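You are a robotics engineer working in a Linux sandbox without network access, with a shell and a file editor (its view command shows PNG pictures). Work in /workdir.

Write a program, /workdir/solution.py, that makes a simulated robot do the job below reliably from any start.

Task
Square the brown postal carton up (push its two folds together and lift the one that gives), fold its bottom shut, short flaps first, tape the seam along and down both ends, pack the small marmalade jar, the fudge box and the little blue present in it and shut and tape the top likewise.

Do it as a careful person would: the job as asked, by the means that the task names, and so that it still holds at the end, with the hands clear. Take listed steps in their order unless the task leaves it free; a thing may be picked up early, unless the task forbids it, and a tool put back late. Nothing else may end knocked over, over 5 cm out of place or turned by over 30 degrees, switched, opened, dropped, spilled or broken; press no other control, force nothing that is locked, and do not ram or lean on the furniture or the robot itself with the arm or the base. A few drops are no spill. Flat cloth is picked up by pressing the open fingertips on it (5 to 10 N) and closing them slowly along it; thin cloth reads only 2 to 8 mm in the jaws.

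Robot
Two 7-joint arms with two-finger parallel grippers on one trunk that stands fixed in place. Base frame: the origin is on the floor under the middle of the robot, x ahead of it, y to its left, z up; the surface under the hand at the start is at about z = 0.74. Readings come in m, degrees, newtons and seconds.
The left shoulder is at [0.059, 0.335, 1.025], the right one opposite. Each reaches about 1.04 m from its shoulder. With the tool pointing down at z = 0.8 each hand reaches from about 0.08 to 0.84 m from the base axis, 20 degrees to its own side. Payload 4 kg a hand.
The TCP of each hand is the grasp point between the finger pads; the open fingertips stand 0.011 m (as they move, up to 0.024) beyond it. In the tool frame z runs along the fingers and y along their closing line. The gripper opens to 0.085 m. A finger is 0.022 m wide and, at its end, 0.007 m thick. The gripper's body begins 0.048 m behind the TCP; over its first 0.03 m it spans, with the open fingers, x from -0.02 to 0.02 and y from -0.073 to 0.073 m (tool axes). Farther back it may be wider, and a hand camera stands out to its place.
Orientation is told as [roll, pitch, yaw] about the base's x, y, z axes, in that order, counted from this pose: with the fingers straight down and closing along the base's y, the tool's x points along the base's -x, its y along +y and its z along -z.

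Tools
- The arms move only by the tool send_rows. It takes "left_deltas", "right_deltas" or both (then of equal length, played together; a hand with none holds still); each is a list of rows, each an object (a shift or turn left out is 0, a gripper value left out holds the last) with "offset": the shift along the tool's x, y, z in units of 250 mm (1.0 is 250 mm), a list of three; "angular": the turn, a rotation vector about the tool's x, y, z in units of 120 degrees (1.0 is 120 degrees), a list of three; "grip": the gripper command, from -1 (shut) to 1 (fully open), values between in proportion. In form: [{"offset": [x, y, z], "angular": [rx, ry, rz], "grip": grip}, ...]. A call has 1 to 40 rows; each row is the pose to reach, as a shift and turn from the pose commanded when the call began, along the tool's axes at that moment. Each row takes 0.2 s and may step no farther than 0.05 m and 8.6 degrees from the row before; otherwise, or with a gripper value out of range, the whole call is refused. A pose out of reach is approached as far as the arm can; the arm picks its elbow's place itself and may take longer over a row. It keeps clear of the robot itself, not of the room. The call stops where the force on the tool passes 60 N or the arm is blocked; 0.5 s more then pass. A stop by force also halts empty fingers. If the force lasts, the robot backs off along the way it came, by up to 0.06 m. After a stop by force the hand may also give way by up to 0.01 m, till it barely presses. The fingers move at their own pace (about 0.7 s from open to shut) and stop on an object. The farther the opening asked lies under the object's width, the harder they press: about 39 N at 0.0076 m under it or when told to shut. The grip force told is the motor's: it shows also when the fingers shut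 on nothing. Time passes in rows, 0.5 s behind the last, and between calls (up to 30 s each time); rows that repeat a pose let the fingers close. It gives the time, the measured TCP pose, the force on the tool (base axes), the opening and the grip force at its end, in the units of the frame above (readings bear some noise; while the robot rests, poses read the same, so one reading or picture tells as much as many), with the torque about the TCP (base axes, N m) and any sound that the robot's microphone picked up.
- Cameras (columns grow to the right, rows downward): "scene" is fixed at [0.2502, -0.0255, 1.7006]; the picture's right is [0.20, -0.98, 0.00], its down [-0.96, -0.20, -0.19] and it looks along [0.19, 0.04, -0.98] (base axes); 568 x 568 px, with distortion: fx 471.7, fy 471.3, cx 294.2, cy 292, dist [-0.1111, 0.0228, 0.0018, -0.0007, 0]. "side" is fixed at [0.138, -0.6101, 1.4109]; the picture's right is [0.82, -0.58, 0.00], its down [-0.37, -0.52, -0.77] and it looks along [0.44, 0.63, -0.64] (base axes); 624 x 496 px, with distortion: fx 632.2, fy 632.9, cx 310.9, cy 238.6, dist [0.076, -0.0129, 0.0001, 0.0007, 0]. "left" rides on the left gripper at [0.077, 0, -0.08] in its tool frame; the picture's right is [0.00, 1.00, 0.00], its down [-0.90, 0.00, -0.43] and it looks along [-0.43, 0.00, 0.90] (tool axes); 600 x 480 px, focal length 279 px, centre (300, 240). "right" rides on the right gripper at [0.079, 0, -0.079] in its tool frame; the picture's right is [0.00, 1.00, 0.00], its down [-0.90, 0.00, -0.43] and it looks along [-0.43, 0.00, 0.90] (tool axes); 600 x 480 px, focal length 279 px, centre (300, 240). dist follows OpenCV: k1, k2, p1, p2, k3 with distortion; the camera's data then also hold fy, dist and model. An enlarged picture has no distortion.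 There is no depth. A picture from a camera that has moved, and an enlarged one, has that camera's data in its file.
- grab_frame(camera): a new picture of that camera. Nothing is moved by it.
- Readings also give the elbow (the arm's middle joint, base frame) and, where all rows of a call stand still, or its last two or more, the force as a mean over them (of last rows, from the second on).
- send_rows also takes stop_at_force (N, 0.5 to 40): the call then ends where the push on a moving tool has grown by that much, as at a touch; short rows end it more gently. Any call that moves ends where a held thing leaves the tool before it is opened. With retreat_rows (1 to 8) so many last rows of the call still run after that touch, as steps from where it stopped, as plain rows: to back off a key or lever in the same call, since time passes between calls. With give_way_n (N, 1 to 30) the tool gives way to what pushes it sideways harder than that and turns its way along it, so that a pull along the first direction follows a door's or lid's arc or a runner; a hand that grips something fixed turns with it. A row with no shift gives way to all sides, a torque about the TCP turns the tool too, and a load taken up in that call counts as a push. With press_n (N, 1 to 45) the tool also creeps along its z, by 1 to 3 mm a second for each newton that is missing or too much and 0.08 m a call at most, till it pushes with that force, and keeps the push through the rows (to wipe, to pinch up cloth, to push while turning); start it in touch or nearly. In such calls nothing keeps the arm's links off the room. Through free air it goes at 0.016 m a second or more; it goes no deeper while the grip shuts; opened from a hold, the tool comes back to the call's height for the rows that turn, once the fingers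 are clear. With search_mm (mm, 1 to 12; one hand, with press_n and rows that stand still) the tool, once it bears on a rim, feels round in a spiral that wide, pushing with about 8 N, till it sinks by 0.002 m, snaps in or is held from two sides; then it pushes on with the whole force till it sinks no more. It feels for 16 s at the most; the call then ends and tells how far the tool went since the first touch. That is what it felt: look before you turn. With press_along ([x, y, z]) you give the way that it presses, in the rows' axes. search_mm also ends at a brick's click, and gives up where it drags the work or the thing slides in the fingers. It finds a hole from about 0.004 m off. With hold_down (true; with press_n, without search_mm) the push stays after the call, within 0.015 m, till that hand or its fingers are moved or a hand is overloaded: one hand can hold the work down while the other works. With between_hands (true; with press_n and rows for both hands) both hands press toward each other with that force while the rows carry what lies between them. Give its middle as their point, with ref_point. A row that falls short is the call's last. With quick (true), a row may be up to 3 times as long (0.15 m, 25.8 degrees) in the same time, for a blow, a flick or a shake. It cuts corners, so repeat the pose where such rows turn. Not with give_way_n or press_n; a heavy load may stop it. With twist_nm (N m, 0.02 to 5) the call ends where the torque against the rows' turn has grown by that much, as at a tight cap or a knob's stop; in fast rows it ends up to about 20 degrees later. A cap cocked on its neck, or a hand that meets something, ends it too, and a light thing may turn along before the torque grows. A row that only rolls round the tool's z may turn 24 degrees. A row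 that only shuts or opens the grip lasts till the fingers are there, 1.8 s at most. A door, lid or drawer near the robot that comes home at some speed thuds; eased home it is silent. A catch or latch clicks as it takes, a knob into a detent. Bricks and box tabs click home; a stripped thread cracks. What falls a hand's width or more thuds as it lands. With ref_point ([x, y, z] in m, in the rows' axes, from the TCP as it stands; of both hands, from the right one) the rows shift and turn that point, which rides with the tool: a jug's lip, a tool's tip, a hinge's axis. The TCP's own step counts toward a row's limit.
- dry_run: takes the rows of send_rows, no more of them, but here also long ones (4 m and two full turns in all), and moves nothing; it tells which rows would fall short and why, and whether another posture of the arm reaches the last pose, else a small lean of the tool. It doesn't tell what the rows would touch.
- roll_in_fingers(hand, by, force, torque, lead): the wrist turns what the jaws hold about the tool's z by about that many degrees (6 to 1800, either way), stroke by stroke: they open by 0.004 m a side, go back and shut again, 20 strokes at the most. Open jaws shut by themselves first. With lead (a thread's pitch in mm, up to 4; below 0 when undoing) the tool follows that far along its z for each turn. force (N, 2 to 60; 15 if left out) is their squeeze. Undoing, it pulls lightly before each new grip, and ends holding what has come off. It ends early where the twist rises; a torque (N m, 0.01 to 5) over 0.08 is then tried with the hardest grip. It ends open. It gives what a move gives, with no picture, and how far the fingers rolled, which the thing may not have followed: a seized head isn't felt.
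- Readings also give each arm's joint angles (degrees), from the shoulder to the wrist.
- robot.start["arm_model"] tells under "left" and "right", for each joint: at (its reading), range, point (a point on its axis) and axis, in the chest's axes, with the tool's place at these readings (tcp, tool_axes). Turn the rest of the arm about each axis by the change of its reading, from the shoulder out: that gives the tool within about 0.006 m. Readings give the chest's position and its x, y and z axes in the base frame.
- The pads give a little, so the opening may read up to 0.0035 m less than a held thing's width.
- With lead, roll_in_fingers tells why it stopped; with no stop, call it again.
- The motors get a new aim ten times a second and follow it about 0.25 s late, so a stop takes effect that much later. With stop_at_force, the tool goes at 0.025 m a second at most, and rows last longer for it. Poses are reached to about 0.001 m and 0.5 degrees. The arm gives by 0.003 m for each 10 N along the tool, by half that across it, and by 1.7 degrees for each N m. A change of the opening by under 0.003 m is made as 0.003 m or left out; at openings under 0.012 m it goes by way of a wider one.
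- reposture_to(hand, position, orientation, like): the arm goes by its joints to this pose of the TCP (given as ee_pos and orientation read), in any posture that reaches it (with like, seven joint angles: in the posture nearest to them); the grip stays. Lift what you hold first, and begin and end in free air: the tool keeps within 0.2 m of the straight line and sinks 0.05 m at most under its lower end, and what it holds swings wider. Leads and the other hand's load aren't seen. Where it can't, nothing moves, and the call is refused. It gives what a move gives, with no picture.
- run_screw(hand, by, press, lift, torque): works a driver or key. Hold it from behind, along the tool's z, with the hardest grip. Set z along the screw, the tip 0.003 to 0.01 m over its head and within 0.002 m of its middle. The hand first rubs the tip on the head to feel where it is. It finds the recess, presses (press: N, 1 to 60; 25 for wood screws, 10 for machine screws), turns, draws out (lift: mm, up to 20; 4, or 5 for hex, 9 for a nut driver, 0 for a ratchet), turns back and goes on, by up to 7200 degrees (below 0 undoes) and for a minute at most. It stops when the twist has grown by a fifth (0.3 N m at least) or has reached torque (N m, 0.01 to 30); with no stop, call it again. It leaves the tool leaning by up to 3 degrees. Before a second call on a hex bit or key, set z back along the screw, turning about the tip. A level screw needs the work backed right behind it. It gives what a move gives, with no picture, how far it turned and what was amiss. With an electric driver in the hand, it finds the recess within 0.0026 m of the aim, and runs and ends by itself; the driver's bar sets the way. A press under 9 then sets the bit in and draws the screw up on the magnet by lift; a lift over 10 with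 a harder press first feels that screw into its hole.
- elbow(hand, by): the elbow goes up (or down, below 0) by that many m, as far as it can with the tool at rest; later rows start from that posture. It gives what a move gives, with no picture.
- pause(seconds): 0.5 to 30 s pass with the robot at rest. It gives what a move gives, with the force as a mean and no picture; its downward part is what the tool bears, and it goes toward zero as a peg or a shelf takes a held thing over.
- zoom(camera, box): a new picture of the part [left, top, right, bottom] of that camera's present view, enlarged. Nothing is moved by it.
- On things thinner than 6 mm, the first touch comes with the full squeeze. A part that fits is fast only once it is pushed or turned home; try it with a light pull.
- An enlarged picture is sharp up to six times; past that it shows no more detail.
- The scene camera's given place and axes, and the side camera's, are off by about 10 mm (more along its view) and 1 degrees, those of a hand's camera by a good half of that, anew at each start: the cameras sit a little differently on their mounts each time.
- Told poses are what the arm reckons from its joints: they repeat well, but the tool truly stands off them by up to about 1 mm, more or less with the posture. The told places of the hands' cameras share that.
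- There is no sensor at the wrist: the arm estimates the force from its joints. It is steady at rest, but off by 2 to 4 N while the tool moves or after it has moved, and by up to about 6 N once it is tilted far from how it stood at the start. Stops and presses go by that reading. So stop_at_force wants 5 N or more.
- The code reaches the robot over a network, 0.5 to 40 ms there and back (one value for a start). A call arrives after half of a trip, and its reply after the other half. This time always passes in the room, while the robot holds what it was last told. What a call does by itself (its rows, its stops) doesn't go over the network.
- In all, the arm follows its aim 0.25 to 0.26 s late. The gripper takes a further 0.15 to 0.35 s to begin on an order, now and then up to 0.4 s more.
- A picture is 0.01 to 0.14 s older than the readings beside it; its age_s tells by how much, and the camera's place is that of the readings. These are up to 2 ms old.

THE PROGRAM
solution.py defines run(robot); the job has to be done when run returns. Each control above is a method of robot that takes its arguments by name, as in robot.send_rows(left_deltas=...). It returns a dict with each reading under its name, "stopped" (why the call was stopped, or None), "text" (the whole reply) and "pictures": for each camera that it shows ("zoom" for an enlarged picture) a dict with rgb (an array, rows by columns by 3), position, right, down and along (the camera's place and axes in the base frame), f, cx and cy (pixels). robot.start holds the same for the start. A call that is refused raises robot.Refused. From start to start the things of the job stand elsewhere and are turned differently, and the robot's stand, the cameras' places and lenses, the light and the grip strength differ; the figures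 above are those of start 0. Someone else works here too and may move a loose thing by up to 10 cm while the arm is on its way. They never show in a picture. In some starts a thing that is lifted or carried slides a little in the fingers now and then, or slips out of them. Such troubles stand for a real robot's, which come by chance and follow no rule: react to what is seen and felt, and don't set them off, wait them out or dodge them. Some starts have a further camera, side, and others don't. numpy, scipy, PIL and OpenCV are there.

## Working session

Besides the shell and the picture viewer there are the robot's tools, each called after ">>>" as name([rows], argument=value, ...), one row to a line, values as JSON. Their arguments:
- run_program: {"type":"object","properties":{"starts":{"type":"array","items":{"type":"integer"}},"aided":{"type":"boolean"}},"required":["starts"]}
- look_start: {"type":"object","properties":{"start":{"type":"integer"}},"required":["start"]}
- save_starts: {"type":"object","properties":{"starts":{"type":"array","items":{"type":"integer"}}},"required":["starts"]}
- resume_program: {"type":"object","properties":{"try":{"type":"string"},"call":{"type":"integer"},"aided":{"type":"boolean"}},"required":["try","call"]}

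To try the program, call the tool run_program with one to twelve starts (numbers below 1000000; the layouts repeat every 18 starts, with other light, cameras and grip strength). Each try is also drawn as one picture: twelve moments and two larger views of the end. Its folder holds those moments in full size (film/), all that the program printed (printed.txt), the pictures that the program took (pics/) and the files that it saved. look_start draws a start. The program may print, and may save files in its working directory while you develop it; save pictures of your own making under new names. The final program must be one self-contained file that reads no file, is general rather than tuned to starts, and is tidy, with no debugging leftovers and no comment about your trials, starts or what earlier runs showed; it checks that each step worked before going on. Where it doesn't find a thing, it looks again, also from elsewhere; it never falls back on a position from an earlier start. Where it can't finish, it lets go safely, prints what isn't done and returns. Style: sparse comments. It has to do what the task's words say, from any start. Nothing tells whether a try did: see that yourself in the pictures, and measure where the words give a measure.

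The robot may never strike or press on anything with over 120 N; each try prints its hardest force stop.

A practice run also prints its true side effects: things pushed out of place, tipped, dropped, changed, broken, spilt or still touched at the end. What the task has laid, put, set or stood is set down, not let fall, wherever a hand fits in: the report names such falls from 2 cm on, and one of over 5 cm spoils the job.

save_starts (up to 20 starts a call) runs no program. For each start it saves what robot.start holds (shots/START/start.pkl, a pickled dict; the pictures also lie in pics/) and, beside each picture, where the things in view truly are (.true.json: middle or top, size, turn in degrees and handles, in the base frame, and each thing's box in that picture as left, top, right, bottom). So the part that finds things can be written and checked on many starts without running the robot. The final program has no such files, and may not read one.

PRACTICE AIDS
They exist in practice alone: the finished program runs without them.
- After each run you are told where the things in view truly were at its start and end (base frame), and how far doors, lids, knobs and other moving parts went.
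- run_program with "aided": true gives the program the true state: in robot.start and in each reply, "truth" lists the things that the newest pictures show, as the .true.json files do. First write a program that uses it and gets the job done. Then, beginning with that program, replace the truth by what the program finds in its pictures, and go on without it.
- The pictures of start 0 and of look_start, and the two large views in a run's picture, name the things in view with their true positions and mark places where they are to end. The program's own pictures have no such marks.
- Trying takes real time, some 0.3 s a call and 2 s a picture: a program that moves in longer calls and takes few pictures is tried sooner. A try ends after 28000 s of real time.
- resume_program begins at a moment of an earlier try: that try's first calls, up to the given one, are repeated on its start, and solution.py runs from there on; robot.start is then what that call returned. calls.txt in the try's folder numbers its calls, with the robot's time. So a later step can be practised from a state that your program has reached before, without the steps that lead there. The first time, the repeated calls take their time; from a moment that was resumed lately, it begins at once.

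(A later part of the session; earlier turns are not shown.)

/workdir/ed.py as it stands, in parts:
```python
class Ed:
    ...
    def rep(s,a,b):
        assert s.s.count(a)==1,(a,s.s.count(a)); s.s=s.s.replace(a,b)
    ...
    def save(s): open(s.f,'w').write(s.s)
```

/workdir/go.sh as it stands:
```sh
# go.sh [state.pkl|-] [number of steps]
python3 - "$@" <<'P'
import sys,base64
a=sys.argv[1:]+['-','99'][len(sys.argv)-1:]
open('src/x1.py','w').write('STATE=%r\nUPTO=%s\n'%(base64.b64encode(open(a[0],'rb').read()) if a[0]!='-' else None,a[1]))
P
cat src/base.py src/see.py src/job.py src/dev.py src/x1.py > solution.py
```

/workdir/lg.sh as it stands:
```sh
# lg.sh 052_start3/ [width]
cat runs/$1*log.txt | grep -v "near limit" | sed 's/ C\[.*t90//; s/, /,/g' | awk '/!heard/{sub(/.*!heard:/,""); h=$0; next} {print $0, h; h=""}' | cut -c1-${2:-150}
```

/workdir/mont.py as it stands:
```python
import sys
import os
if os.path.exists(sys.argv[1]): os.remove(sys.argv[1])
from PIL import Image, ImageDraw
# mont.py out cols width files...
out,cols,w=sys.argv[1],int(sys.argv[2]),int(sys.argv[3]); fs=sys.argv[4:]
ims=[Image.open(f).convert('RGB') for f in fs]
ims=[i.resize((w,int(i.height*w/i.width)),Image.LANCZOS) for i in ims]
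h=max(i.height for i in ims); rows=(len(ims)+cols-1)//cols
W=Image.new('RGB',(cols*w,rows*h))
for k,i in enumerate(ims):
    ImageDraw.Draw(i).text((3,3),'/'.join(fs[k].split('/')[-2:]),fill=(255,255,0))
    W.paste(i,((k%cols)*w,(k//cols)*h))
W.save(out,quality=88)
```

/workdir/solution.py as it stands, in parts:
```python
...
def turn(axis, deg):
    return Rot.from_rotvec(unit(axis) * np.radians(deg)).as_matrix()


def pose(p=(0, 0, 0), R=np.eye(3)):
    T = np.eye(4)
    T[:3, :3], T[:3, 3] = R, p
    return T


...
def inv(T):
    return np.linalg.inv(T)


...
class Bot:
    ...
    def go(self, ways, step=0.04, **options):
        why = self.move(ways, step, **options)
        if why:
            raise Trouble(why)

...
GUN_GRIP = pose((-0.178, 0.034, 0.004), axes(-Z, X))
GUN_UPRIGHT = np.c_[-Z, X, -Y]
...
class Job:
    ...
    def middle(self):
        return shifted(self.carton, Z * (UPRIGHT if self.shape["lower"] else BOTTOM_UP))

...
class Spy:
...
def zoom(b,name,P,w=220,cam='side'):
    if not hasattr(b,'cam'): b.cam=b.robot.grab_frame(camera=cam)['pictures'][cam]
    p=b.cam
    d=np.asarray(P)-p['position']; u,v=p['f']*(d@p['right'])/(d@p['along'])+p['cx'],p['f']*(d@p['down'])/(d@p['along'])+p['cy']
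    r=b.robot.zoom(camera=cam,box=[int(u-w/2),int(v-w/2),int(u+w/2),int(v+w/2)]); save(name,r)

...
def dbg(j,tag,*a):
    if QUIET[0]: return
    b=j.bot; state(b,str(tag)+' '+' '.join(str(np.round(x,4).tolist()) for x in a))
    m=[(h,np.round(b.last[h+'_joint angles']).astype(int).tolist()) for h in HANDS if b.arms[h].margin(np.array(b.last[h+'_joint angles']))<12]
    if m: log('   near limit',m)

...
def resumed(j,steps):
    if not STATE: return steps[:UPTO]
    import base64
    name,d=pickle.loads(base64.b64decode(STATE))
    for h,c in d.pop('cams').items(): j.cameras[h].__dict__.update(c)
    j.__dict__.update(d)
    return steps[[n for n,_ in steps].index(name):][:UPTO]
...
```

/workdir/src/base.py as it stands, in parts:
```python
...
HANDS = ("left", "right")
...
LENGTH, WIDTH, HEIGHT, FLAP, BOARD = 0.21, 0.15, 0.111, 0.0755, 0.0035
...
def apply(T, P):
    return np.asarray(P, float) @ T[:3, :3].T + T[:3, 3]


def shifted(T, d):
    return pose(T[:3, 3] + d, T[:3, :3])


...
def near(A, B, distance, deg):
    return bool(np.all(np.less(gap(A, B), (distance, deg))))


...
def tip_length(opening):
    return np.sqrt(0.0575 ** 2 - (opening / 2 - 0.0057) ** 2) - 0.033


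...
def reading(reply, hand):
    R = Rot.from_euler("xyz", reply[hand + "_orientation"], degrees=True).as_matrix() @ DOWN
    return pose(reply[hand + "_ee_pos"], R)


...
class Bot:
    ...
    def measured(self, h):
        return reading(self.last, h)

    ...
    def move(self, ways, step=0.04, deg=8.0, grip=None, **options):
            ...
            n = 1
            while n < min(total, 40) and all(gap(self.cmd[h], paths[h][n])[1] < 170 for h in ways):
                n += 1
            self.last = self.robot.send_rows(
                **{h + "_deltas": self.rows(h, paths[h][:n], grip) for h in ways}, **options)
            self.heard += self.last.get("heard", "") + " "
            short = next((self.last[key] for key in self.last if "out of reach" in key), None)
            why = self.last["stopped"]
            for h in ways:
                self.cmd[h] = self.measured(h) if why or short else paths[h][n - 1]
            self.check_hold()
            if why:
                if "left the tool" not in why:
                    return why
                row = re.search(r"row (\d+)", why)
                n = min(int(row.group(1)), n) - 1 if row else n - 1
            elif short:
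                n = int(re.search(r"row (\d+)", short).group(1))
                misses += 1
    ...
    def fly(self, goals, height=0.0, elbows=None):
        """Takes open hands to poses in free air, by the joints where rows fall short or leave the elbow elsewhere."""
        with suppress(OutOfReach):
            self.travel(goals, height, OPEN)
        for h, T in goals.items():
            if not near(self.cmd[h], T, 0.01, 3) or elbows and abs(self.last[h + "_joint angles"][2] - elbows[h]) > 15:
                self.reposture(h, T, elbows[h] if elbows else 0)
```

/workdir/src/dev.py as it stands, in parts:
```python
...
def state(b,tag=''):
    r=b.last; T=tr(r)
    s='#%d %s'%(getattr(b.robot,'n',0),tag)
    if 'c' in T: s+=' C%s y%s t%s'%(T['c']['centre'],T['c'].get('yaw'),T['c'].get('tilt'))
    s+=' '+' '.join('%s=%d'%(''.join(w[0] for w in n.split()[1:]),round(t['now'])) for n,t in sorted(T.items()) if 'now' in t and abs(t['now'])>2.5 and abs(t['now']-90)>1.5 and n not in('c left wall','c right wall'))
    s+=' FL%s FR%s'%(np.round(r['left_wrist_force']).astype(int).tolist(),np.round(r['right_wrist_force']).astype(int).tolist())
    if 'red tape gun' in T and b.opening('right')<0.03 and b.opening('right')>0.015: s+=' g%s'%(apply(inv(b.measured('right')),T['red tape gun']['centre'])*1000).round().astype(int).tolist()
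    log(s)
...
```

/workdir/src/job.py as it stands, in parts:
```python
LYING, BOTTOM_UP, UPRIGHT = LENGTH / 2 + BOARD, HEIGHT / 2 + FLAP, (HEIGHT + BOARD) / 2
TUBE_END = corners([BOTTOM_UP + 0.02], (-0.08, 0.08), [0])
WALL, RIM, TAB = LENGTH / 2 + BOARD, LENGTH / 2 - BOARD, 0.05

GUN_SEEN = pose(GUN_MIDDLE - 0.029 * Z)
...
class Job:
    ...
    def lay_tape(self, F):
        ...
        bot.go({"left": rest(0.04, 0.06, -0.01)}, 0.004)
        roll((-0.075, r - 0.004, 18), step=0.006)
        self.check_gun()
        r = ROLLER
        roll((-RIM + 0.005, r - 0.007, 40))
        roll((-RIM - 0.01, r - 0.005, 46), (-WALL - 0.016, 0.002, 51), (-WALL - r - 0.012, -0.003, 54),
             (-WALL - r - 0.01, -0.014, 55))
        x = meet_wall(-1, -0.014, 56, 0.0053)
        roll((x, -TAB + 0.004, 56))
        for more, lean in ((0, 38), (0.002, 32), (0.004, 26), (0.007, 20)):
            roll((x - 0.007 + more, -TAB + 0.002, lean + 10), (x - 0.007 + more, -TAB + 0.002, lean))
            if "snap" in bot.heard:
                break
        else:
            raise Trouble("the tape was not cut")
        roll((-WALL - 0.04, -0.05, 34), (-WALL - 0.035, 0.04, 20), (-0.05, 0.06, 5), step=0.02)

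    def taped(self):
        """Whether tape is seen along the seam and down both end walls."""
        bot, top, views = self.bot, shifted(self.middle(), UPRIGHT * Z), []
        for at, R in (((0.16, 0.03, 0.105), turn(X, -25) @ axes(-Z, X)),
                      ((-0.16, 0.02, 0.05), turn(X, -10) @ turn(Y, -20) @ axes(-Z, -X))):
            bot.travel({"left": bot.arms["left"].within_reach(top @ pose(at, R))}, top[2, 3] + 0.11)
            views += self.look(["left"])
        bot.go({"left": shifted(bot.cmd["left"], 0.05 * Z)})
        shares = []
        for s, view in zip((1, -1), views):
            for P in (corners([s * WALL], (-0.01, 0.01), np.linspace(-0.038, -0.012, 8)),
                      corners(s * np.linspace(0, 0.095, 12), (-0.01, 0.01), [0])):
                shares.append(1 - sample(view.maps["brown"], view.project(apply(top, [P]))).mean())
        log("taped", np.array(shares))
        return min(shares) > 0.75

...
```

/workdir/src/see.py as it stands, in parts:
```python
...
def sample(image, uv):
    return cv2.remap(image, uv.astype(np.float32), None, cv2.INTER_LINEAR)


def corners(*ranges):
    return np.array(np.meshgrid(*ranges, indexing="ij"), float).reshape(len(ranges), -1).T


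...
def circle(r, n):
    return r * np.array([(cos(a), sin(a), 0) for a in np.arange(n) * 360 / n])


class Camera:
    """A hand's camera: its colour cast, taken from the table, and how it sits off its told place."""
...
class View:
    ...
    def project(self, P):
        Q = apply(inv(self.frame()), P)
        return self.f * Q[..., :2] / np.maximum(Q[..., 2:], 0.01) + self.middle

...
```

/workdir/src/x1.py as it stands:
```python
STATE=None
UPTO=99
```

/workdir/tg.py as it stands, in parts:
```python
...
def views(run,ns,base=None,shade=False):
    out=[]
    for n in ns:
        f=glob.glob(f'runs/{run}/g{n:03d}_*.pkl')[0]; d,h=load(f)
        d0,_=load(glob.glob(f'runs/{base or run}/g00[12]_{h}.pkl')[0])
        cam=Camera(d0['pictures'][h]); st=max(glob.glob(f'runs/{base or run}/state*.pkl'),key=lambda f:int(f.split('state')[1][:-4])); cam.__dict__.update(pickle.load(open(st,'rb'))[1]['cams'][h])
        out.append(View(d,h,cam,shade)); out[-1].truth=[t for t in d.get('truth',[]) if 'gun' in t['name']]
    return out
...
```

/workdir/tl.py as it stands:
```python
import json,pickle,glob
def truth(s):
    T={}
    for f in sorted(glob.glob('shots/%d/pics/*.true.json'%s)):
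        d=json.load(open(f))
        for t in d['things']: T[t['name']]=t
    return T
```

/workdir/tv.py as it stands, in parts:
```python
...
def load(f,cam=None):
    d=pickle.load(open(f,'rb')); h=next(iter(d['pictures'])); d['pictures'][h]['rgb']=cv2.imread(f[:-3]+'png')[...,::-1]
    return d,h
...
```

```bash
cd /workdir && grep -rh -o ".\{80\}left the tool.\{0,250\}" runs/0[1-5]*/texts.txt runs/0[1-5]*/printed.txt runs/0[1-3]*/log.txt 2>/dev/null | sed 's/row [0-9]*//' | sort | uniq -c | sort -rn | head -5 | cut -c1-500;  grep -rh "left the tool" runs/0[0-2]*/printed.txt | head -3 | cut -c1-400; for d in runs/05[5-9]*; do grep -B1 -A3 "left hand): the held" $d/log.txt | cut -c1-110 | sed "s/^/$(basename $d) /" | grep -E "STOP|\[-0.075|\[0.02"; done
```

```text
      1  by 0.005 m and 2.0 degrees) STOP stopped in  (right hand): the held thing left the tool; the comma
stopped: stopped in row 7 (right hand): the held thing left the tool; the commanded pose is now the measured one
stopped: stopped in row 10 (left hand): the held thing left the tool; the commanded pose is now the measured one
stopped: stopped in row 3 (left hand): the held thing left the tool; the commanded pose is now the measured one
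055_start1    #58  STOP row 3 (left hand): the held thing left the tool; the commanded p
055_start8    #137  STOP row 5 (left hand): the held thing left the tool; the commanded p
059_start10    #261  STOP row 3 (left hand): the held thing left the tool; the commanded p
059_start3    #255  STOP row 5 (left hand): the held thing left the tool; the commanded p
059_start4 #80 [0.02, 0.0102, 5.0] [-0.0005, 0.0012, 0.0032] C[0.417, -0.101, 0.871] y-169.0 t90  FL[0, 0, 9] FR[-1, 1, 5
059_start4    #81  STOP row 3 (left hand): the held thing left the tool; the commanded p
059_start4 #86 [-0.075, 0.0087, 18.0] [-0.0008, 0.0012, 0.0046] C[0.417, -0.102, 0.871] y-169.0 t90 btf=3 FL[-4, 2, 17] F
059_start4    #281  STOP row 6 (left hand): the held thing left the tool; the commanded p
059_start4 #360 [0.02, 0.0107, 5.0] [-0.0011, 0.0011, 0.0029] C[0.419, -0.098, 0.797] y12.0 t90  FL[0, 0, 12] FR[0, 2, 2]
059_start4    #361  STOP row 3 (left hand): the held thing left the tool; the commanded p
059_start4 #366 [-0.075, 0.0092, 18.0] [-0.0019, 0.0018, 0.0042] C[0.419, -0.098, 0.797] y12.0 t90  FL[-4, 4, 18] FR[-2, 
059_start9    #226  STOP row 3 (left hand): the held thing left the tool; the commanded p
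```

```bash
cd /workdir; bash lg.sh 059_start4/ 200 | grep -E "^#(8[0-9]|9[0-9]) " | cut -c1-130
```

```text
#80 [0.02,0.0102,5.0] [-0.0005,0.0012,0.0032]  FL[0,0,9] FR[-1,1,5] g[37,-17,4] rip,rip
#86 [-0.075,0.0087,18.0] [-0.0008,0.0012,0.0046] btf=3 FL[-4,2,17] FR[0,0,-2] g[37,-17,4] rip,rip,rip
#88 [-0.0965,0.0045,40.0] [0.0011,0.0024,0.0059] btf=3 FL[-3,1,16] FR[2,1,-2] g[37,-18,4] rip
#89 [-0.13,-0.014,55.0] [-0.0006,0.0012,0.0048] btf=3 FL[-4,2,17] FR[-2,2,-5] g[37,-17,4] 
#90 [-0.109,-0.014,56.0] [-0.0055,0.0026,0.0021] btf=3 FL[-3,2,17] FR[-6,-3,-5] g[38,-15,3] rip
#91 [-0.109,-0.046,56.0] [-0.005,0.0028,0.003] btf=3 FL[-3,2,17] FR[-6,0,-4] g[39,-14,3] rip
#92 [-0.116,-0.048,38.0] [-0.0004,0.0022,0.0041] btf=3 FL[-3,2,17] FR[-3,1,-6] g[39,-15,4] 
#93 [-0.114,-0.048,32.0] [-0.0032,0.0016,0.0032] btf=3 FL[-3,1,16] FR[-6,2,-4] g[39,-14,4] snap
#94 [-0.05,0.06,5.0] [-0.0003,0.0018,0.0034] btf=3 FL[-3,2,16] FR[-4,0,-6] g[39,-17,4] 
```

```bash
cd /workdir && cat ed.py && for r in 059_start3 059_start10; do grep -B3 "^taped" runs/$r/log.txt | tail -4 | cut -c1-100; ls runs/$r/g*left.png | tail -4; done
```

```text
class Ed:
    def __init__(s,f): s.f=f; s.s=open(f).read()
    def rep(s,a,b):
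        assert s.s.count(a)==1,(a,s.s.count(a)); s.s=s.s.replace(a,b)
    def between(s,a,b,new):
        i=s.s.index(a); j=s.s.index(b,i) if b else len(s.s); s.s=s.s[:i]+new+s.s[j:]
    def save(s): open(s.f,'w').write(s.s)
slid [-0.0002, 0.0003, -0.0001, -0.3321, -1.7727, -0.1196] 1.0
  #304 spot gun [0.376, -0.674] 15 score 0.75 ease 70 err [-1.5 -0.7] 0
  #309 fit [0.435, -0.176] [12.2, 0.6, 81.2] 0.95 err [1.5 0.7] yaw 12.0 shear -0 
taped [1.0, 1.0, 1.0, 1.0]
runs/059_start3/g308_left.png
runs/059_start3/g311_left.png
runs/059_start3/g314_left.png
runs/059_start3/g317_left.png
slid [-0.0003, 0.0002, -0.0004, 0.1667, 0.5775, 0.2652] 1.0
  #268 spot gun [0.387, -0.502] -18 score 0.78 ease 43 err [-0.4 -1.2] -0
  #273 fit [0.441, -0.172] [12.5, 0.6, 80.7] 0.97 err [1.1 1. ] yaw 13.0 shear -1 
taped [1.0, 1.0, 0.9997000098228455, 1.0]
runs/059_start10/g272_left.png
runs/059_start10/g275_left.png
runs/059_start10/g278_left.png
runs/059_start10/g281_left.png
```

```bash
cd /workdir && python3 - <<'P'
from ed import Ed
e=Ed('src/base.py')
e.rep("""            for h in ways:
                self.cmd[h] = self.measured(h) if why or short else paths[h][n - 1]
""","""            for h in HANDS if why else ways:
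                self.cmd[h] = self.measured(h) if why or short else paths[h][n - 1]
""")
e.rep("""        for h, T in goals.items():
            if not near(self.cmd[h], T, 0.01, 3)""","""        for h, T in goals.items():
            if not near(self.cmd[h], self.measured(h), 0.0025, 1.5):
                self.cmd[h] = self.measured(h)
            if not near(self.cmd[h], T, 0.01, 3)""")
e.save()
P
python3 mont.py v/a.jpg 2 500 runs/059_start3/g311_left.png runs/059_start3/g314_left.png runs/059_start10/g275_left.png runs/059_start10/g278_left.png
```

```text
(no output)
```

View /workdir/v/a.jpg

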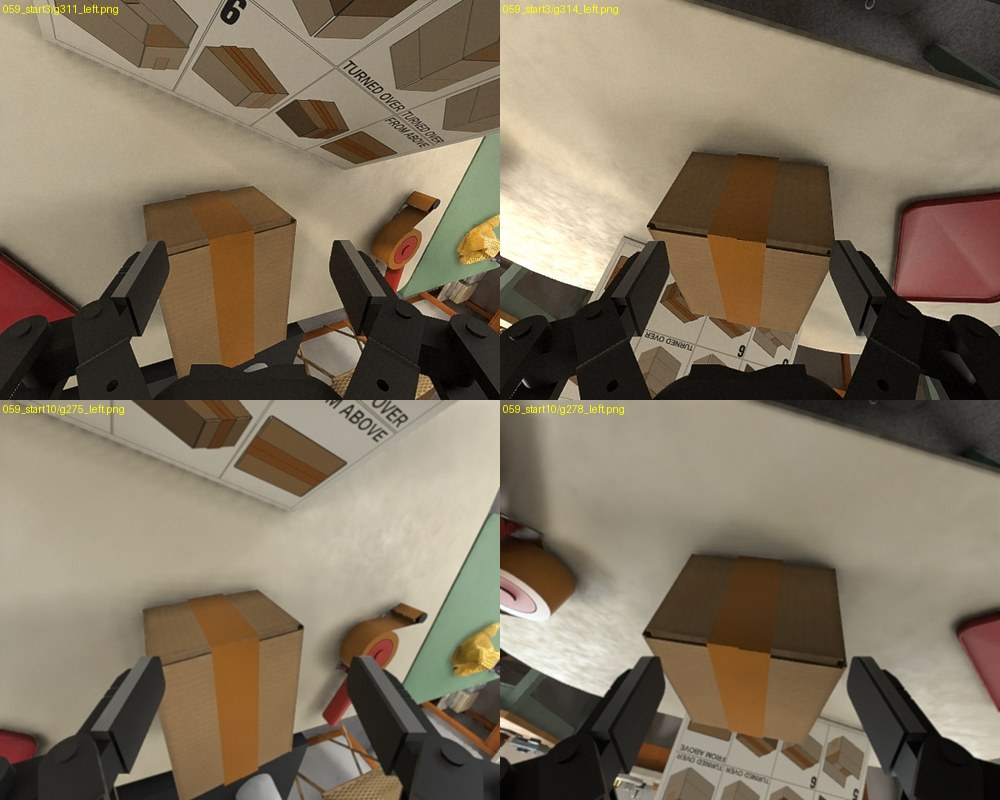

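```bash
cd /workdir && cat tg.py | head -30; cat > t1.py <<'P'
import sys,glob,pickle,re
exec(open('src/base.py').read()+open('src/see.py').read()+open('src/job.py').read())
def log(*a): pass
ims=[]
for run in ('059_start10','059_start3','059_start9','059_start4'):
    sts=sorted((int(re.search(r'state(\d+)',f).group(1)),f) for f in glob.glob('runs/%s/state*.pkl'%run))
    n,d=[(n,pickle.load(open(f,'rb'))[1]) for n,f in sts if pickle.load(open(f,'rb'))[0]=='turn it upright'][0]
    fs=[f for f in sorted(glob.glob('runs/%s/g*left.pkl'%run)) if int(f[-12:-9])<n-2][-2:]
    top=shifted(d['carton'],Z*(BOTTOM_UP+UPRIGHT))
    for s,f in zip((1,-1),fs):
        r=pickle.load(open(f,'rb')); r['pictures']['left']['rgb']=cv2.imread(f[:-3]+'png')[...,::-1]
        c=Camera.__new__(Camera); c.__dict__.update(d['cams']['left']); v=View(r,'left',c)
        P=corners([s*WALL],np.arange(-.09,.09,.001),np.arange(.02,-.13,-.001)).reshape(180,-1,3).transpose(1,0,2)
        im=sample(v.rgb,v.project(apply(top,P))); im=(im*200/np.percentile(im[30:120,20:160],98)).clip(0,255).astype(np.uint8).copy()
        for z in (0,50): im[20+z,::4]=(0,255,0)
        ims.append(im)
cv2.imwrite('v/a.jpg',np.hstack(ims)[...,::-1])
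P
python3 t1.py
```

```text
import sys
exec(open('tv.py').read())
def views(run,ns,base=None,shade=False):
    out=[]
    for n in ns:
        f=glob.glob(f'runs/{run}/g{n:03d}_*.pkl')[0]; d,h=load(f)
        d0,_=load(glob.glob(f'runs/{base or run}/g00[12]_{h}.pkl')[0])
        cam=Camera(d0['pictures'][h]); st=max(glob.glob(f'runs/{base or run}/state*.pkl'),key=lambda f:int(f.split('state')[1][:-4])); cam.__dict__.update(pickle.load(open(st,'rb'))[1]['cams'][h])
        out.append(View(d,h,cam,shade)); out[-1].truth=[t for t in d.get('truth',[]) if 'gun' in t['name']]
    return out
def test(run,ns,mid,span=.25,base=None):
    V=views(run,ns,base); t0=time.time(); G,s=search_gun(V,vec(*mid,.74),span); t=sum([v.truth for v in V],[])[0]
    print(run,ns,'%.2f %.1fs'%(s,time.time()-t0),'centre',((apply(G,(-.142,.051,0))-t['centre'])*1000).round(),'handle',((apply(G,(-.2355,.034,0))-t['handles'][0])*1000).round(),'yaw %.0f/%.0f tilt %.0f/%d'%(yaw_of(G),t['yaw'],np.degrees(np.arccos(G[2,2])),t['tilt']))
    ims=[]
    for v in V[:3]:
        im=(.5*np.clip(v.rgb,0,255)[...,::-1]+127*np.dstack([0*v.clear,v.maps['orange'],v.maps['red']])).astype(np.uint8).copy()
        for u in v.project(apply(G,GUN_HULL)): cv2.circle(im,tuple(u.round().astype(int).tolist()),2,(255,0,0),-1)
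        ims.append(cv2.resize(im,(450,360)))
    return np.hstack(ims+[0*ims[0]]*(3-len(ims)))
if __name__=='__main__':
    cv2.imwrite('v/a.jpg',np.vstack([test('056_start5',[24,26,28],(.5,-.5),base='055_start5'),test('054_start3',[293,296,299],(.5,-.5)),test('055_start4',[73,75,78],(.5,-.5))]))
```

View /workdir/v/a.jpg

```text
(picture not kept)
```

```bash
cd /workdir && cat > src/x2.py <<'P'

def run(robot):
    j=Job(Spy(robot)); resumed(j,[("tape the top",0)]); bot=j.bot
    top=shifted(j.middle(),UPRIGHT*Z)
    def roll(*keys):
        bot.go({"right":[top@pose((x,0,z),turn(Y,-l)@GUN_UPRIGHT)@GUN_GRIP for x,z,l in keys]},.004,deg=2.4)
        dbg(j,keys[-1],(inv(top)@bot.measured("right")@inv(GUN_GRIP))[:3,3]-(keys[-1][0],0,keys[-1][1]))
    p=(inv(top)@bot.measured("right")@inv(GUN_GRIP))[:3,3]; log(p)
    x,z=round(p[0],3),round(p[2],3)
    roll((x+.003,z,32))
    zoom(bot,'z1',apply(top,(-.12,0,-.03)),120)
    for dz in (.003,.006,.009,.012,.016,.02): roll((x+.003,z+dz,32))
P
sh go.sh runs/059_start4/state334.pkl && cat src/x2.py >> solution.py
```

```text
(no output)
```

>>> resume_program(try="059_start4", call=372, aided=true)

```text
start 4: the program ran to its end; ended at 918 s after 11 calls; force stops 0; side effects: parcel front top is still touched; parcel gun is still touched; picture: runs/060_start4/film.png
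truly, at the start (base frame, m): brown postal carton middle [0.459, -0.113, 0.742], turned -82.0 degrees; small marmalade jar middle [0.483, 0.105, 0.772], turned 152.0 degrees; brown postal carton inside top [0.41, -0.119, 0.818], turned -82.0 degrees; fudge box middle [0.52, 0.176, 0.76], turned 155.0 degrees; little blue present middle [0.558, 0.247, 0.762], turned 150.0 degrees; brown postal carton back wall middle [0.479, -0.261, 0.751], turned to 178.0 degrees (shut 90.0, open 0.0); brown postal carton back top flap middle [0.572, -0.249, 0.751], turned to 0.0 degrees (shut 90.0, open 0.0); brown postal carton back bottom flap middle [0.386, -0.274, 0.751], turned to 0.0 degrees (shut 90.0, open 0.0); brown postal carton left wall middle [0.455, -0.083, 0.748], turned to 2.0 degrees (shut 90.0, open 0.0); brown postal carton front top flap middle [0.552, -0.1, 0.742], turned to 0.0 degrees (shut 90.0, open 0.0); brown postal carton front bottom flap middle [0.366, -0.125, 0.742], turned to 0.0 degrees (shut 90.0, open 0.0); brown postal carton left top flap middle [0.544, -0.071, 0.748], turned to 0.0 degrees (shut 90.0, open 0.0); brown postal carton left bottom flap middle [0.366, -0.095, 0.748], turned to 0.0 degrees (shut 90.0, open 0.0); red present tray middle [0.52, 0.176, 0.746], turned 152.0 degrees; carton leaflet middle [0.778, -0.097, 0.873], turned -90.0 degrees; red tape gun middle [0.437, -0.584, 0.769], turned 0.0 degrees
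truly, at the end (base frame, m): brown postal carton middle [0.42, -0.098, 0.797], turned 12.0 degrees; brown postal carton front top flap middle [0.428, -0.136, 0.853], turned to 90.3 degrees (shut 90.0, open 0.0); red tape gun middle [0.291, -0.201, 0.97], turned 20.0 degrees; brown postal carton right top flap middle [0.502, -0.159, 0.849], turned to 90.0 degrees (shut 90.0, open 0.0); brown postal carton back top flap middle [0.443, -0.212, 0.853], turned to 90.3 degrees (shut 90.0, open 0.0); brown postal carton right wall middle [0.54, -0.151, 0.797], turned to 90.4 degrees (shut 90.0, open 0.0); brown postal carton left top flap middle [0.368, -0.188, 0.849], turned to 90.0 degrees (shut 90.0, open 0.0); brown postal carton front bottom flap middle [0.428, -0.136, 0.742], turned to 90.0 degrees (shut 90.0, open 0.0); brown postal carton back wall middle [0.451, -0.249, 0.797], turned to 89.6 degrees (shut 90.0, open 0.0); brown postal carton left wall middle [0.331, -0.196, 0.797], turned to 90.4 degrees (shut 90.0, open 0.0); carton leaflet middle [0.778, -0.097, 0.873], turned -90.0 degrees; red present tray middle [0.52, 0.176, 0.746], turned 152.0 degrees
truly, parts that move: brown postal carton back wall turns from 90 (shut) to 0 (open) degrees: 178 at the start, 47.1 to 178 on the way, 89.6 at the end; brown postal carton back top flap turns from 90 (shut) to 0 (open) degrees: 0 at the start, 0 to 90.3 on the way, 90.3 at the end; brown postal carton back bottom flap turns from 90 (shut) to 0 (open) degrees: 0 at the start, 0 to 90.3 on the way, 90 at the end; brown postal carton left wall turns from 90 (shut) to 0 (open) degrees: 2 at the start, 2 to 132.9 on the way, 90.4 at the end; brown postal carton front top flap turns from 90 (shut) to 0 (open)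 degrees: 0 at the start, -2.3 to 90.3 on the way, 90.3 at the end; brown postal carton front bottom flap turns from 90 (shut) to 0 (open) degrees: 0 at the start, 0 to 90.3 on the way, 90 at the end; brown postal carton left top flap turns from 90 (shut) to 0 (open) degrees: 0 at the start, 0 to 142.8 on the way, 90 at the end; brown postal carton left bottom flap turns from 90 (shut) to 0 (open) degrees: 0 at the start, 0 to 139.3 on the way, 89.7 at the end
```

```bash
cd /workdir && bash lg.sh 060_start4/ 150
```

```text
[-0.1188,-0.0038,-0.0424] 
#3 (np.float64(-0.11599999999999999),np.float64(-0.042),32) [-0.0049,0.0008,0.0009]  FL[-3,3,18] FR[-8,-2,-3] g[45,-14,5] snap
#6 (np.float64(-0.11599999999999999),np.float64(-0.039),32) [-0.0035,0.0001,-0.0001]  FL[-3,3,17] FR[-6,0,-4] g[44,-14,6] 
#7 (np.float64(-0.11599999999999999),np.float64(-0.036000000000000004),32) [-0.0036,0.0003,-0.001]  FL[-3,2,17] FR[-5,0,-6] g[45,-14,6] 
#8 (np.float64(-0.11599999999999999),np.float64(-0.033),32) [-0.0033,0.0001,-0.0003]  FL[-3,2,17] FR[-4,0,-7] g[45,-13,6] 
#9 (np.float64(-0.11599999999999999),np.float64(-0.030000000000000002),32) [-0.0035,0.0002,-0.0009]  FL[-3,2,17] FR[-5,1,-6] g[45,-14,5] 
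#10 (np.float64(-0.11599999999999999),np.float64(-0.026000000000000002),32) [-0.0034,0.0004,-0.0012]  FL[-3,3,17] FR[-6,1,-7] g[45,-15,6] 
#11 (np.float64(-0.11599999999999999),np.float64(-0.022000000000000002),32) [-0.0033,0.0006,-0.0008]  FL[-3,3,17] FR[-6,2,-7] g[45,-14,6] 
```

View /workdir/runs/060_start4/z1.png

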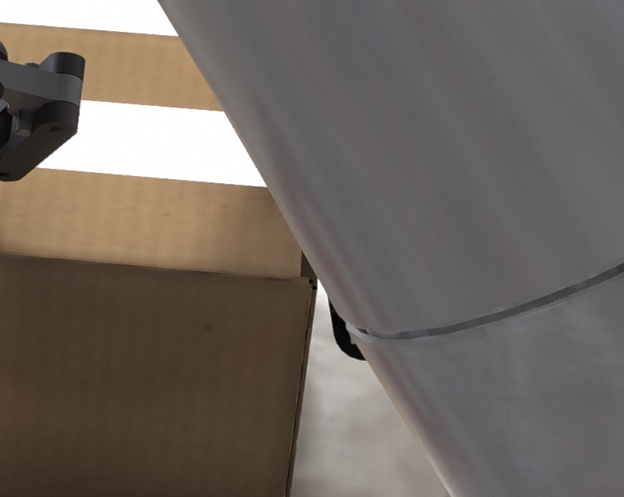

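```bash
cd /workdir && python3 - <<'P'
from ed import Ed
e=Ed('src/job.py')
e.rep("LENGTH / 2 - BOARD, 0.05\n","LENGTH / 2 - BOARD, 0.047\n")
e.rep("""        roll((x, -TAB + 0.004, 56))
        for more, lean in ((0, 38), (0.002, 32), (0.004, 26), (0.007, 20)):
            roll((x - 0.007 + more, -TAB + 0.002, lean + 10), (x - 0.007 + more, -TAB + 0.002, lean))
""","""        roll((x, -TAB + 0.002, 56))
        for back, up, lean in ((0.007, 0.002, 38), (0.005, 0.004, 32), (0.004, 0.01, 30), (0.002, 0.016, 26), (0, 0.024, 22)):
            roll((x - back, up - TAB, lean + 10), (x - back, up - TAB, lean))
""")
e.rep("np.linspace(-0.038, -0.012, 8)","np.linspace(-0.05, -0.012, 8)")
e.rep("min(shares) > 0.75","min(shares) > 0.85")
e.save()
P
grep -h "^taped" runs/05[1-9]*/log.txt | python3 -c "
import sys
print(sorted(round(min(eval(l[6:])),2) for l in sys.stdin))"
bash lg.sh 059_start13/ 170 | sed -n '/pack the jar/,$p' | head -40; bash lg.sh 059_start0/ 150 | head -14
```

```text
[0.9, 0.91, 0.98, 0.98, 0.99, 1.0, 1.0, 1.0, 1.0, 1.0, 1.0, 1.0, 1.0, 1.0, 1.0, 1.0, 1.0, 1.0, 1.0, 1.0, 1.0, 1.0, 1.0, 1.0, 1.0, 1.0]
== pack the jar #134 342.4 
  #136 spot jar [0.352,0.129] -2 score 0.83 ease 64 err [0.2 7.2] -0 
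  #138 spot jar [0.352,0.13] -2 score 0.83 ease 62 err [0.3 7.7] -0 
  #141 spot jar [0.355,0.134] 43 score 0.77 ease 0 err [5.6 8. ] -0 
#142 grasp 0.0517 27.8  FL[1,-1,1] FR[0,-1,2] 
#146 placed 0.0003  FL[0,0,4] FR[0,0,0] 
inside jar [-0.0389,0.007,-0.0] 0.4507 0.91135 
  #155 fit [0.438,-0.174] [12.9,1.0,1.7] 0.88 err [2. 0.] yaw 12.0 shear -1  
== pack the fudge box #155 385.8 
  #157 spot fudge box [0.409,0.074] 49 score 0.62 ease 70 err [0.8 7.7] 0 
  #160 spot fudge box [0.408,0.075] 49 score 0.48 ease 0 err [1.4 9.1] 0 
#161 grasp 0.046 20.7  FL[-1,-2,2] FR[0,-2,1] 
#165 placed -0.0005  FL[-2,0,6] FR[0,-2,1] 
inside fudge box [0.0432,0.0402,-0.0] 1.0893 0.62828803 
  #174 fit [0.438,-0.174] [13.0,1.0,1.9] 0.90 err [2.3 0.2] yaw 12.0 shear -1  
== pack the present #174 427.1 
  #176 spot present [0.474,0.009] 44 score 0.76 ease 70 err [-0.7 -4.6] 0 
  #179 spot present [0.475,0.008] -136 score 0.66 ease 0 err [-0.7 -6. ] 0 
#180 grasp 0.0519 28.2  FL[0,0,3] FR[0,-1,2] 
#184 placed -0.0002  FL[-2,0,6] FR[0,-2,1] 
inside present [0.0435,-0.0244,-0.0] -1.8351 0.6659108 
   #191  STOP row 9 (left hand): the force on the tool changed by as much as w 
inside present [0.0584,0.0213,-0.0] -5.6712 0.43123776 
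   #196  STOP row 4 (left hand): the force on the tool changed by as much as w 
inside present [0.0596,0.0325,-0.0] -2.9809 0.3982725 
   #201  STOP row 8 (left hand): the force on the tool changed by as much as w 
inside present [0.0683,0.0695,-0.0] -3.3401 0.4231901 
  #206 spot present [0.497,-0.102] 9 score 0.13 ease 70 err [-1.2  9. ] 0 
== find the things #2 0.0 
survey 0.9892 [0.4012,-0.1225,0.7409,-34.8581,0.0003,-0.0001,-0.001,0.2581,0.1932,0.1237,0.0021,0.0084,-0.0017,-0.3831,0.4606,0.1275] 
leaflet [0.644,-0.17,-14.0] 0.7839351 
work [0.435,-0.175] 0.0 
== square the carton #12 16.4 
   #14  STOP row 15 (left hand): the force on the tool changed by as much as  
  #19 fit [0.403,-0.128] [-33.4,88.0,-0.0] 0.98  
   #21  STOP row 15 (left hand): the force on the tool changed by as much as  
  #27 fit [0.406,-0.134] [-31.4,88.0,-0.0] 0.98  
   #29  STOP row 15 (left hand): the force on the tool changed by as much as  
  #34 fit [0.409,-0.14] [-29.9,88.0,-0.0] 0.98  
   #36  STOP row 15 (left hand): the force on the tool changed by as much as  
  #41 fit [0.411,-0.144] [-28.7,88.0,-0.0] 0.99  
   #43  STOP row 15 (left hand): the force on the tool changed by as much as  
```

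```bash
cd /workdir; bash lg.sh 059_start13/ 170 | grep -E "survey|fit|spot|felt" | head -22; for d in runs/05[59]_*; do echo $(basename $d) $(grep -E "spot (jar|fudge|present)" $d/log.txt | grep "ease 0" | sed 's/.*err //; s/\].*/]/' | tr -s ' '); done
```

```text
survey 0.9299 [0.3276,-0.298,0.7401,-5.082,0.0007,0.0015,-0.0003,0.5459,0.4304,-0.9603,0.004,0.0028,-0.0023,-0.068,0.6225,-0.4434] 
  #16 fit [0.327,-0.296] [-4.7,88.3,0.0] 0.57 err [0.8 1.5] yaw -95.0 shear 88  
felt 0.7396 [-1.0,-1.1,3.3] 
  #27 fit [0.432,-0.159] [12.3,7.5,1.0] 0.80 err [1.7 0.2] yaw -78.0 shear 7  
  #37 fit [0.438,-0.175] [12.5,-0.3,0.7] 0.81 err [ 2.7 -0.4] yaw -168.0 shear -0  
  #47 fit [0.441,-0.175] [13.2,0.7,-0.1] 0.80 err [ 2.7 -1.1] yaw -168.0 shear 0 lbf=85 rbf=87 
  #55 fit [0.441,-0.176] [13.4,0.8,53.5] 0.75 err [ 1.9 -0.8] yaw -167.0 shear 0 bbf=52 fbf=51 lbf=87 rbf=88 
  #61 spot gun [0.408,-0.576] 1 score 0.76 ease 59 err [-0.1  0.1] 0 
  #64 spot gun [0.408,-0.578] 1 score 0.44 ease 0 err [-0.2 -1.9] 0 
  #100 spot gun [0.408,-0.577] 2 score 0.78 ease 60 err [-0.2 -1.4] 1 
  #105 fit [0.443,-0.176] [13.8,-0.6,87.3] 0.72 err [ 2.2 -0.2] yaw -167.0 shear -1  
  #114 fit [0.443,-0.176] [13.7,-0.7,87.2] 0.75 err [ 2.2 -0.2] yaw -167.0 shear -1  
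  #124 fit [0.438,-0.175] [12.9,0.8,1.2] 0.79 err [1.8 0.3] yaw 103.0 shear -1  
  #134 fit [0.438,-0.174] [13.0,1.1,2.6] 0.89 err [2.2 0.2] yaw 12.0 shear -1  
  #136 spot jar [0.352,0.129] -2 score 0.83 ease 64 err [0.2 7.2] -0 
  #138 spot jar [0.352,0.13] -2 score 0.83 ease 62 err [0.3 7.7] -0 
  #141 spot jar [0.355,0.134] 43 score 0.77 ease 0 err [5.6 8. ] -0 
  #155 fit [0.438,-0.174] [12.9,1.0,1.7] 0.88 err [2. 0.] yaw 12.0 shear -1  
  #157 spot fudge box [0.409,0.074] 49 score 0.62 ease 70 err [0.8 7.7] 0 
  #160 spot fudge box [0.408,0.075] 49 score 0.48 ease 0 err [1.4 9.1] 0 
  #174 fit [0.438,-0.174] [13.0,1.0,1.9] 0.90 err [2.3 0.2] yaw 12.0 shear -1  
  #176 spot present [0.474,0.009] 44 score 0.76 ease 70 err [-0.7 -4.6] 0 
055_start0
055_start1 [0.2 4.8] [2.3 4.5] [3. 3.8]
055_start4
055_start5 [ 0.1 -2.4] [-1.1 -0.1] [-1.5 -0.7]
055_start6 [-3.1 3.9] [-0.6 4.2] [-0.7 4.2]
055_start8 [-1. 2.9] [ 1.6 -0.2] [1.9 2.7] [1.3 1.7]
059_start0
059_start10 [2.3 0.9] [ 2.3 -0.9] [ 3.2 -0.1]
059_start13 [5.6 8. ] [1.4 9.1] [-0.7 -6. ]
059_start3 [-0. 1.5] [-0.3 -0.4] [-0.7 -2.4]
059_start4 [-2.6 -0.6] [0.3 0.8] [0.5 1.2] [1. 1.]
059_start9 [-1.9 -1. ] [-0.5 0.4] [-1.4 2.5]
```

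```bash
cd /workdir; cat tv.py | head -20; cat > t2.py <<'P'
exec(open('tg.py').read().split("def test")[0])
ims=[]
for run in ('059_start13','055_start1','059_start4'):
  row=[]
  for n in (1,2):
    v=views(run,[n])[0]; h=HANDS[n-1]; d,_=load(glob.glob(f'runs/{run}/g00{n}_*.pkl')[0])
    w=d[h+'_opening']/2; im=cv2.resize((255*(v.rgb.clip(0,255)/255)**.6).astype(np.uint8)[...,::-1],None,fx=2,fy=2)
    for s in (1,-1):
        for u in v.project(apply(reading(d,h),corners((-.011,.011),(s*w,s*(w+.007)),(tip_length(2*w),tip_length(2*w)-.03)))): cv2.circle(im,tuple((2*u).round().astype(int).tolist()),2,(0,0,255),-1)
    row.append(im[520:860,240:960])
  ims.append(np.hstack(row))
cv2.imwrite('v/a.jpg',np.vstack(ims))
P
python3 t2.py
```

```text
import pickle,time
exec(open('src/base.py').read()); exec(open('src/see.py').read())
from tl import truth
NAMES={'jar':'small marmalade jar','fudge box':'fudge box','present':'little blue present','gun':'red tape gun','carton':'brown postal carton'}
def true_pose(T,n):
    t=T[NAMES[n]]; F=flat(*t['centre'][:2],.74,t['yaw'])
    if n=='carton': return F@flat(.075,0,0,90)
    if n=='gun': return F@flat(-.023,-.017,0,0)
    return F
def start_views(s):
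    d=pickle.load(open('shots/%d/start.pkl'%s,'rb'))
    return [View(d,h,Camera(d['pictures'][h])) for h in HANDS]
def crop(v,name,T,k=0,size=300):
    rad,_,patches=LOOKS[name]; G=grid(rad,2*rad/size)
    im=np.clip(sample(v.rgb,v.project(apply(T,G+patches[k][1]*Z))),0,255).astype(np.uint8)[...,::-1].copy()
    for c,h,sh in patches:
        m=(sh(G)<0).astype(np.uint8); e=(m-cv2.erode(m,np.ones((3,3))))>0
        e&=(np.add.outer(np.arange(len(G)),np.arange(len(G)))%6<2); im[e]=(0,255,0)
    return im[:size,:size]
import glob
```

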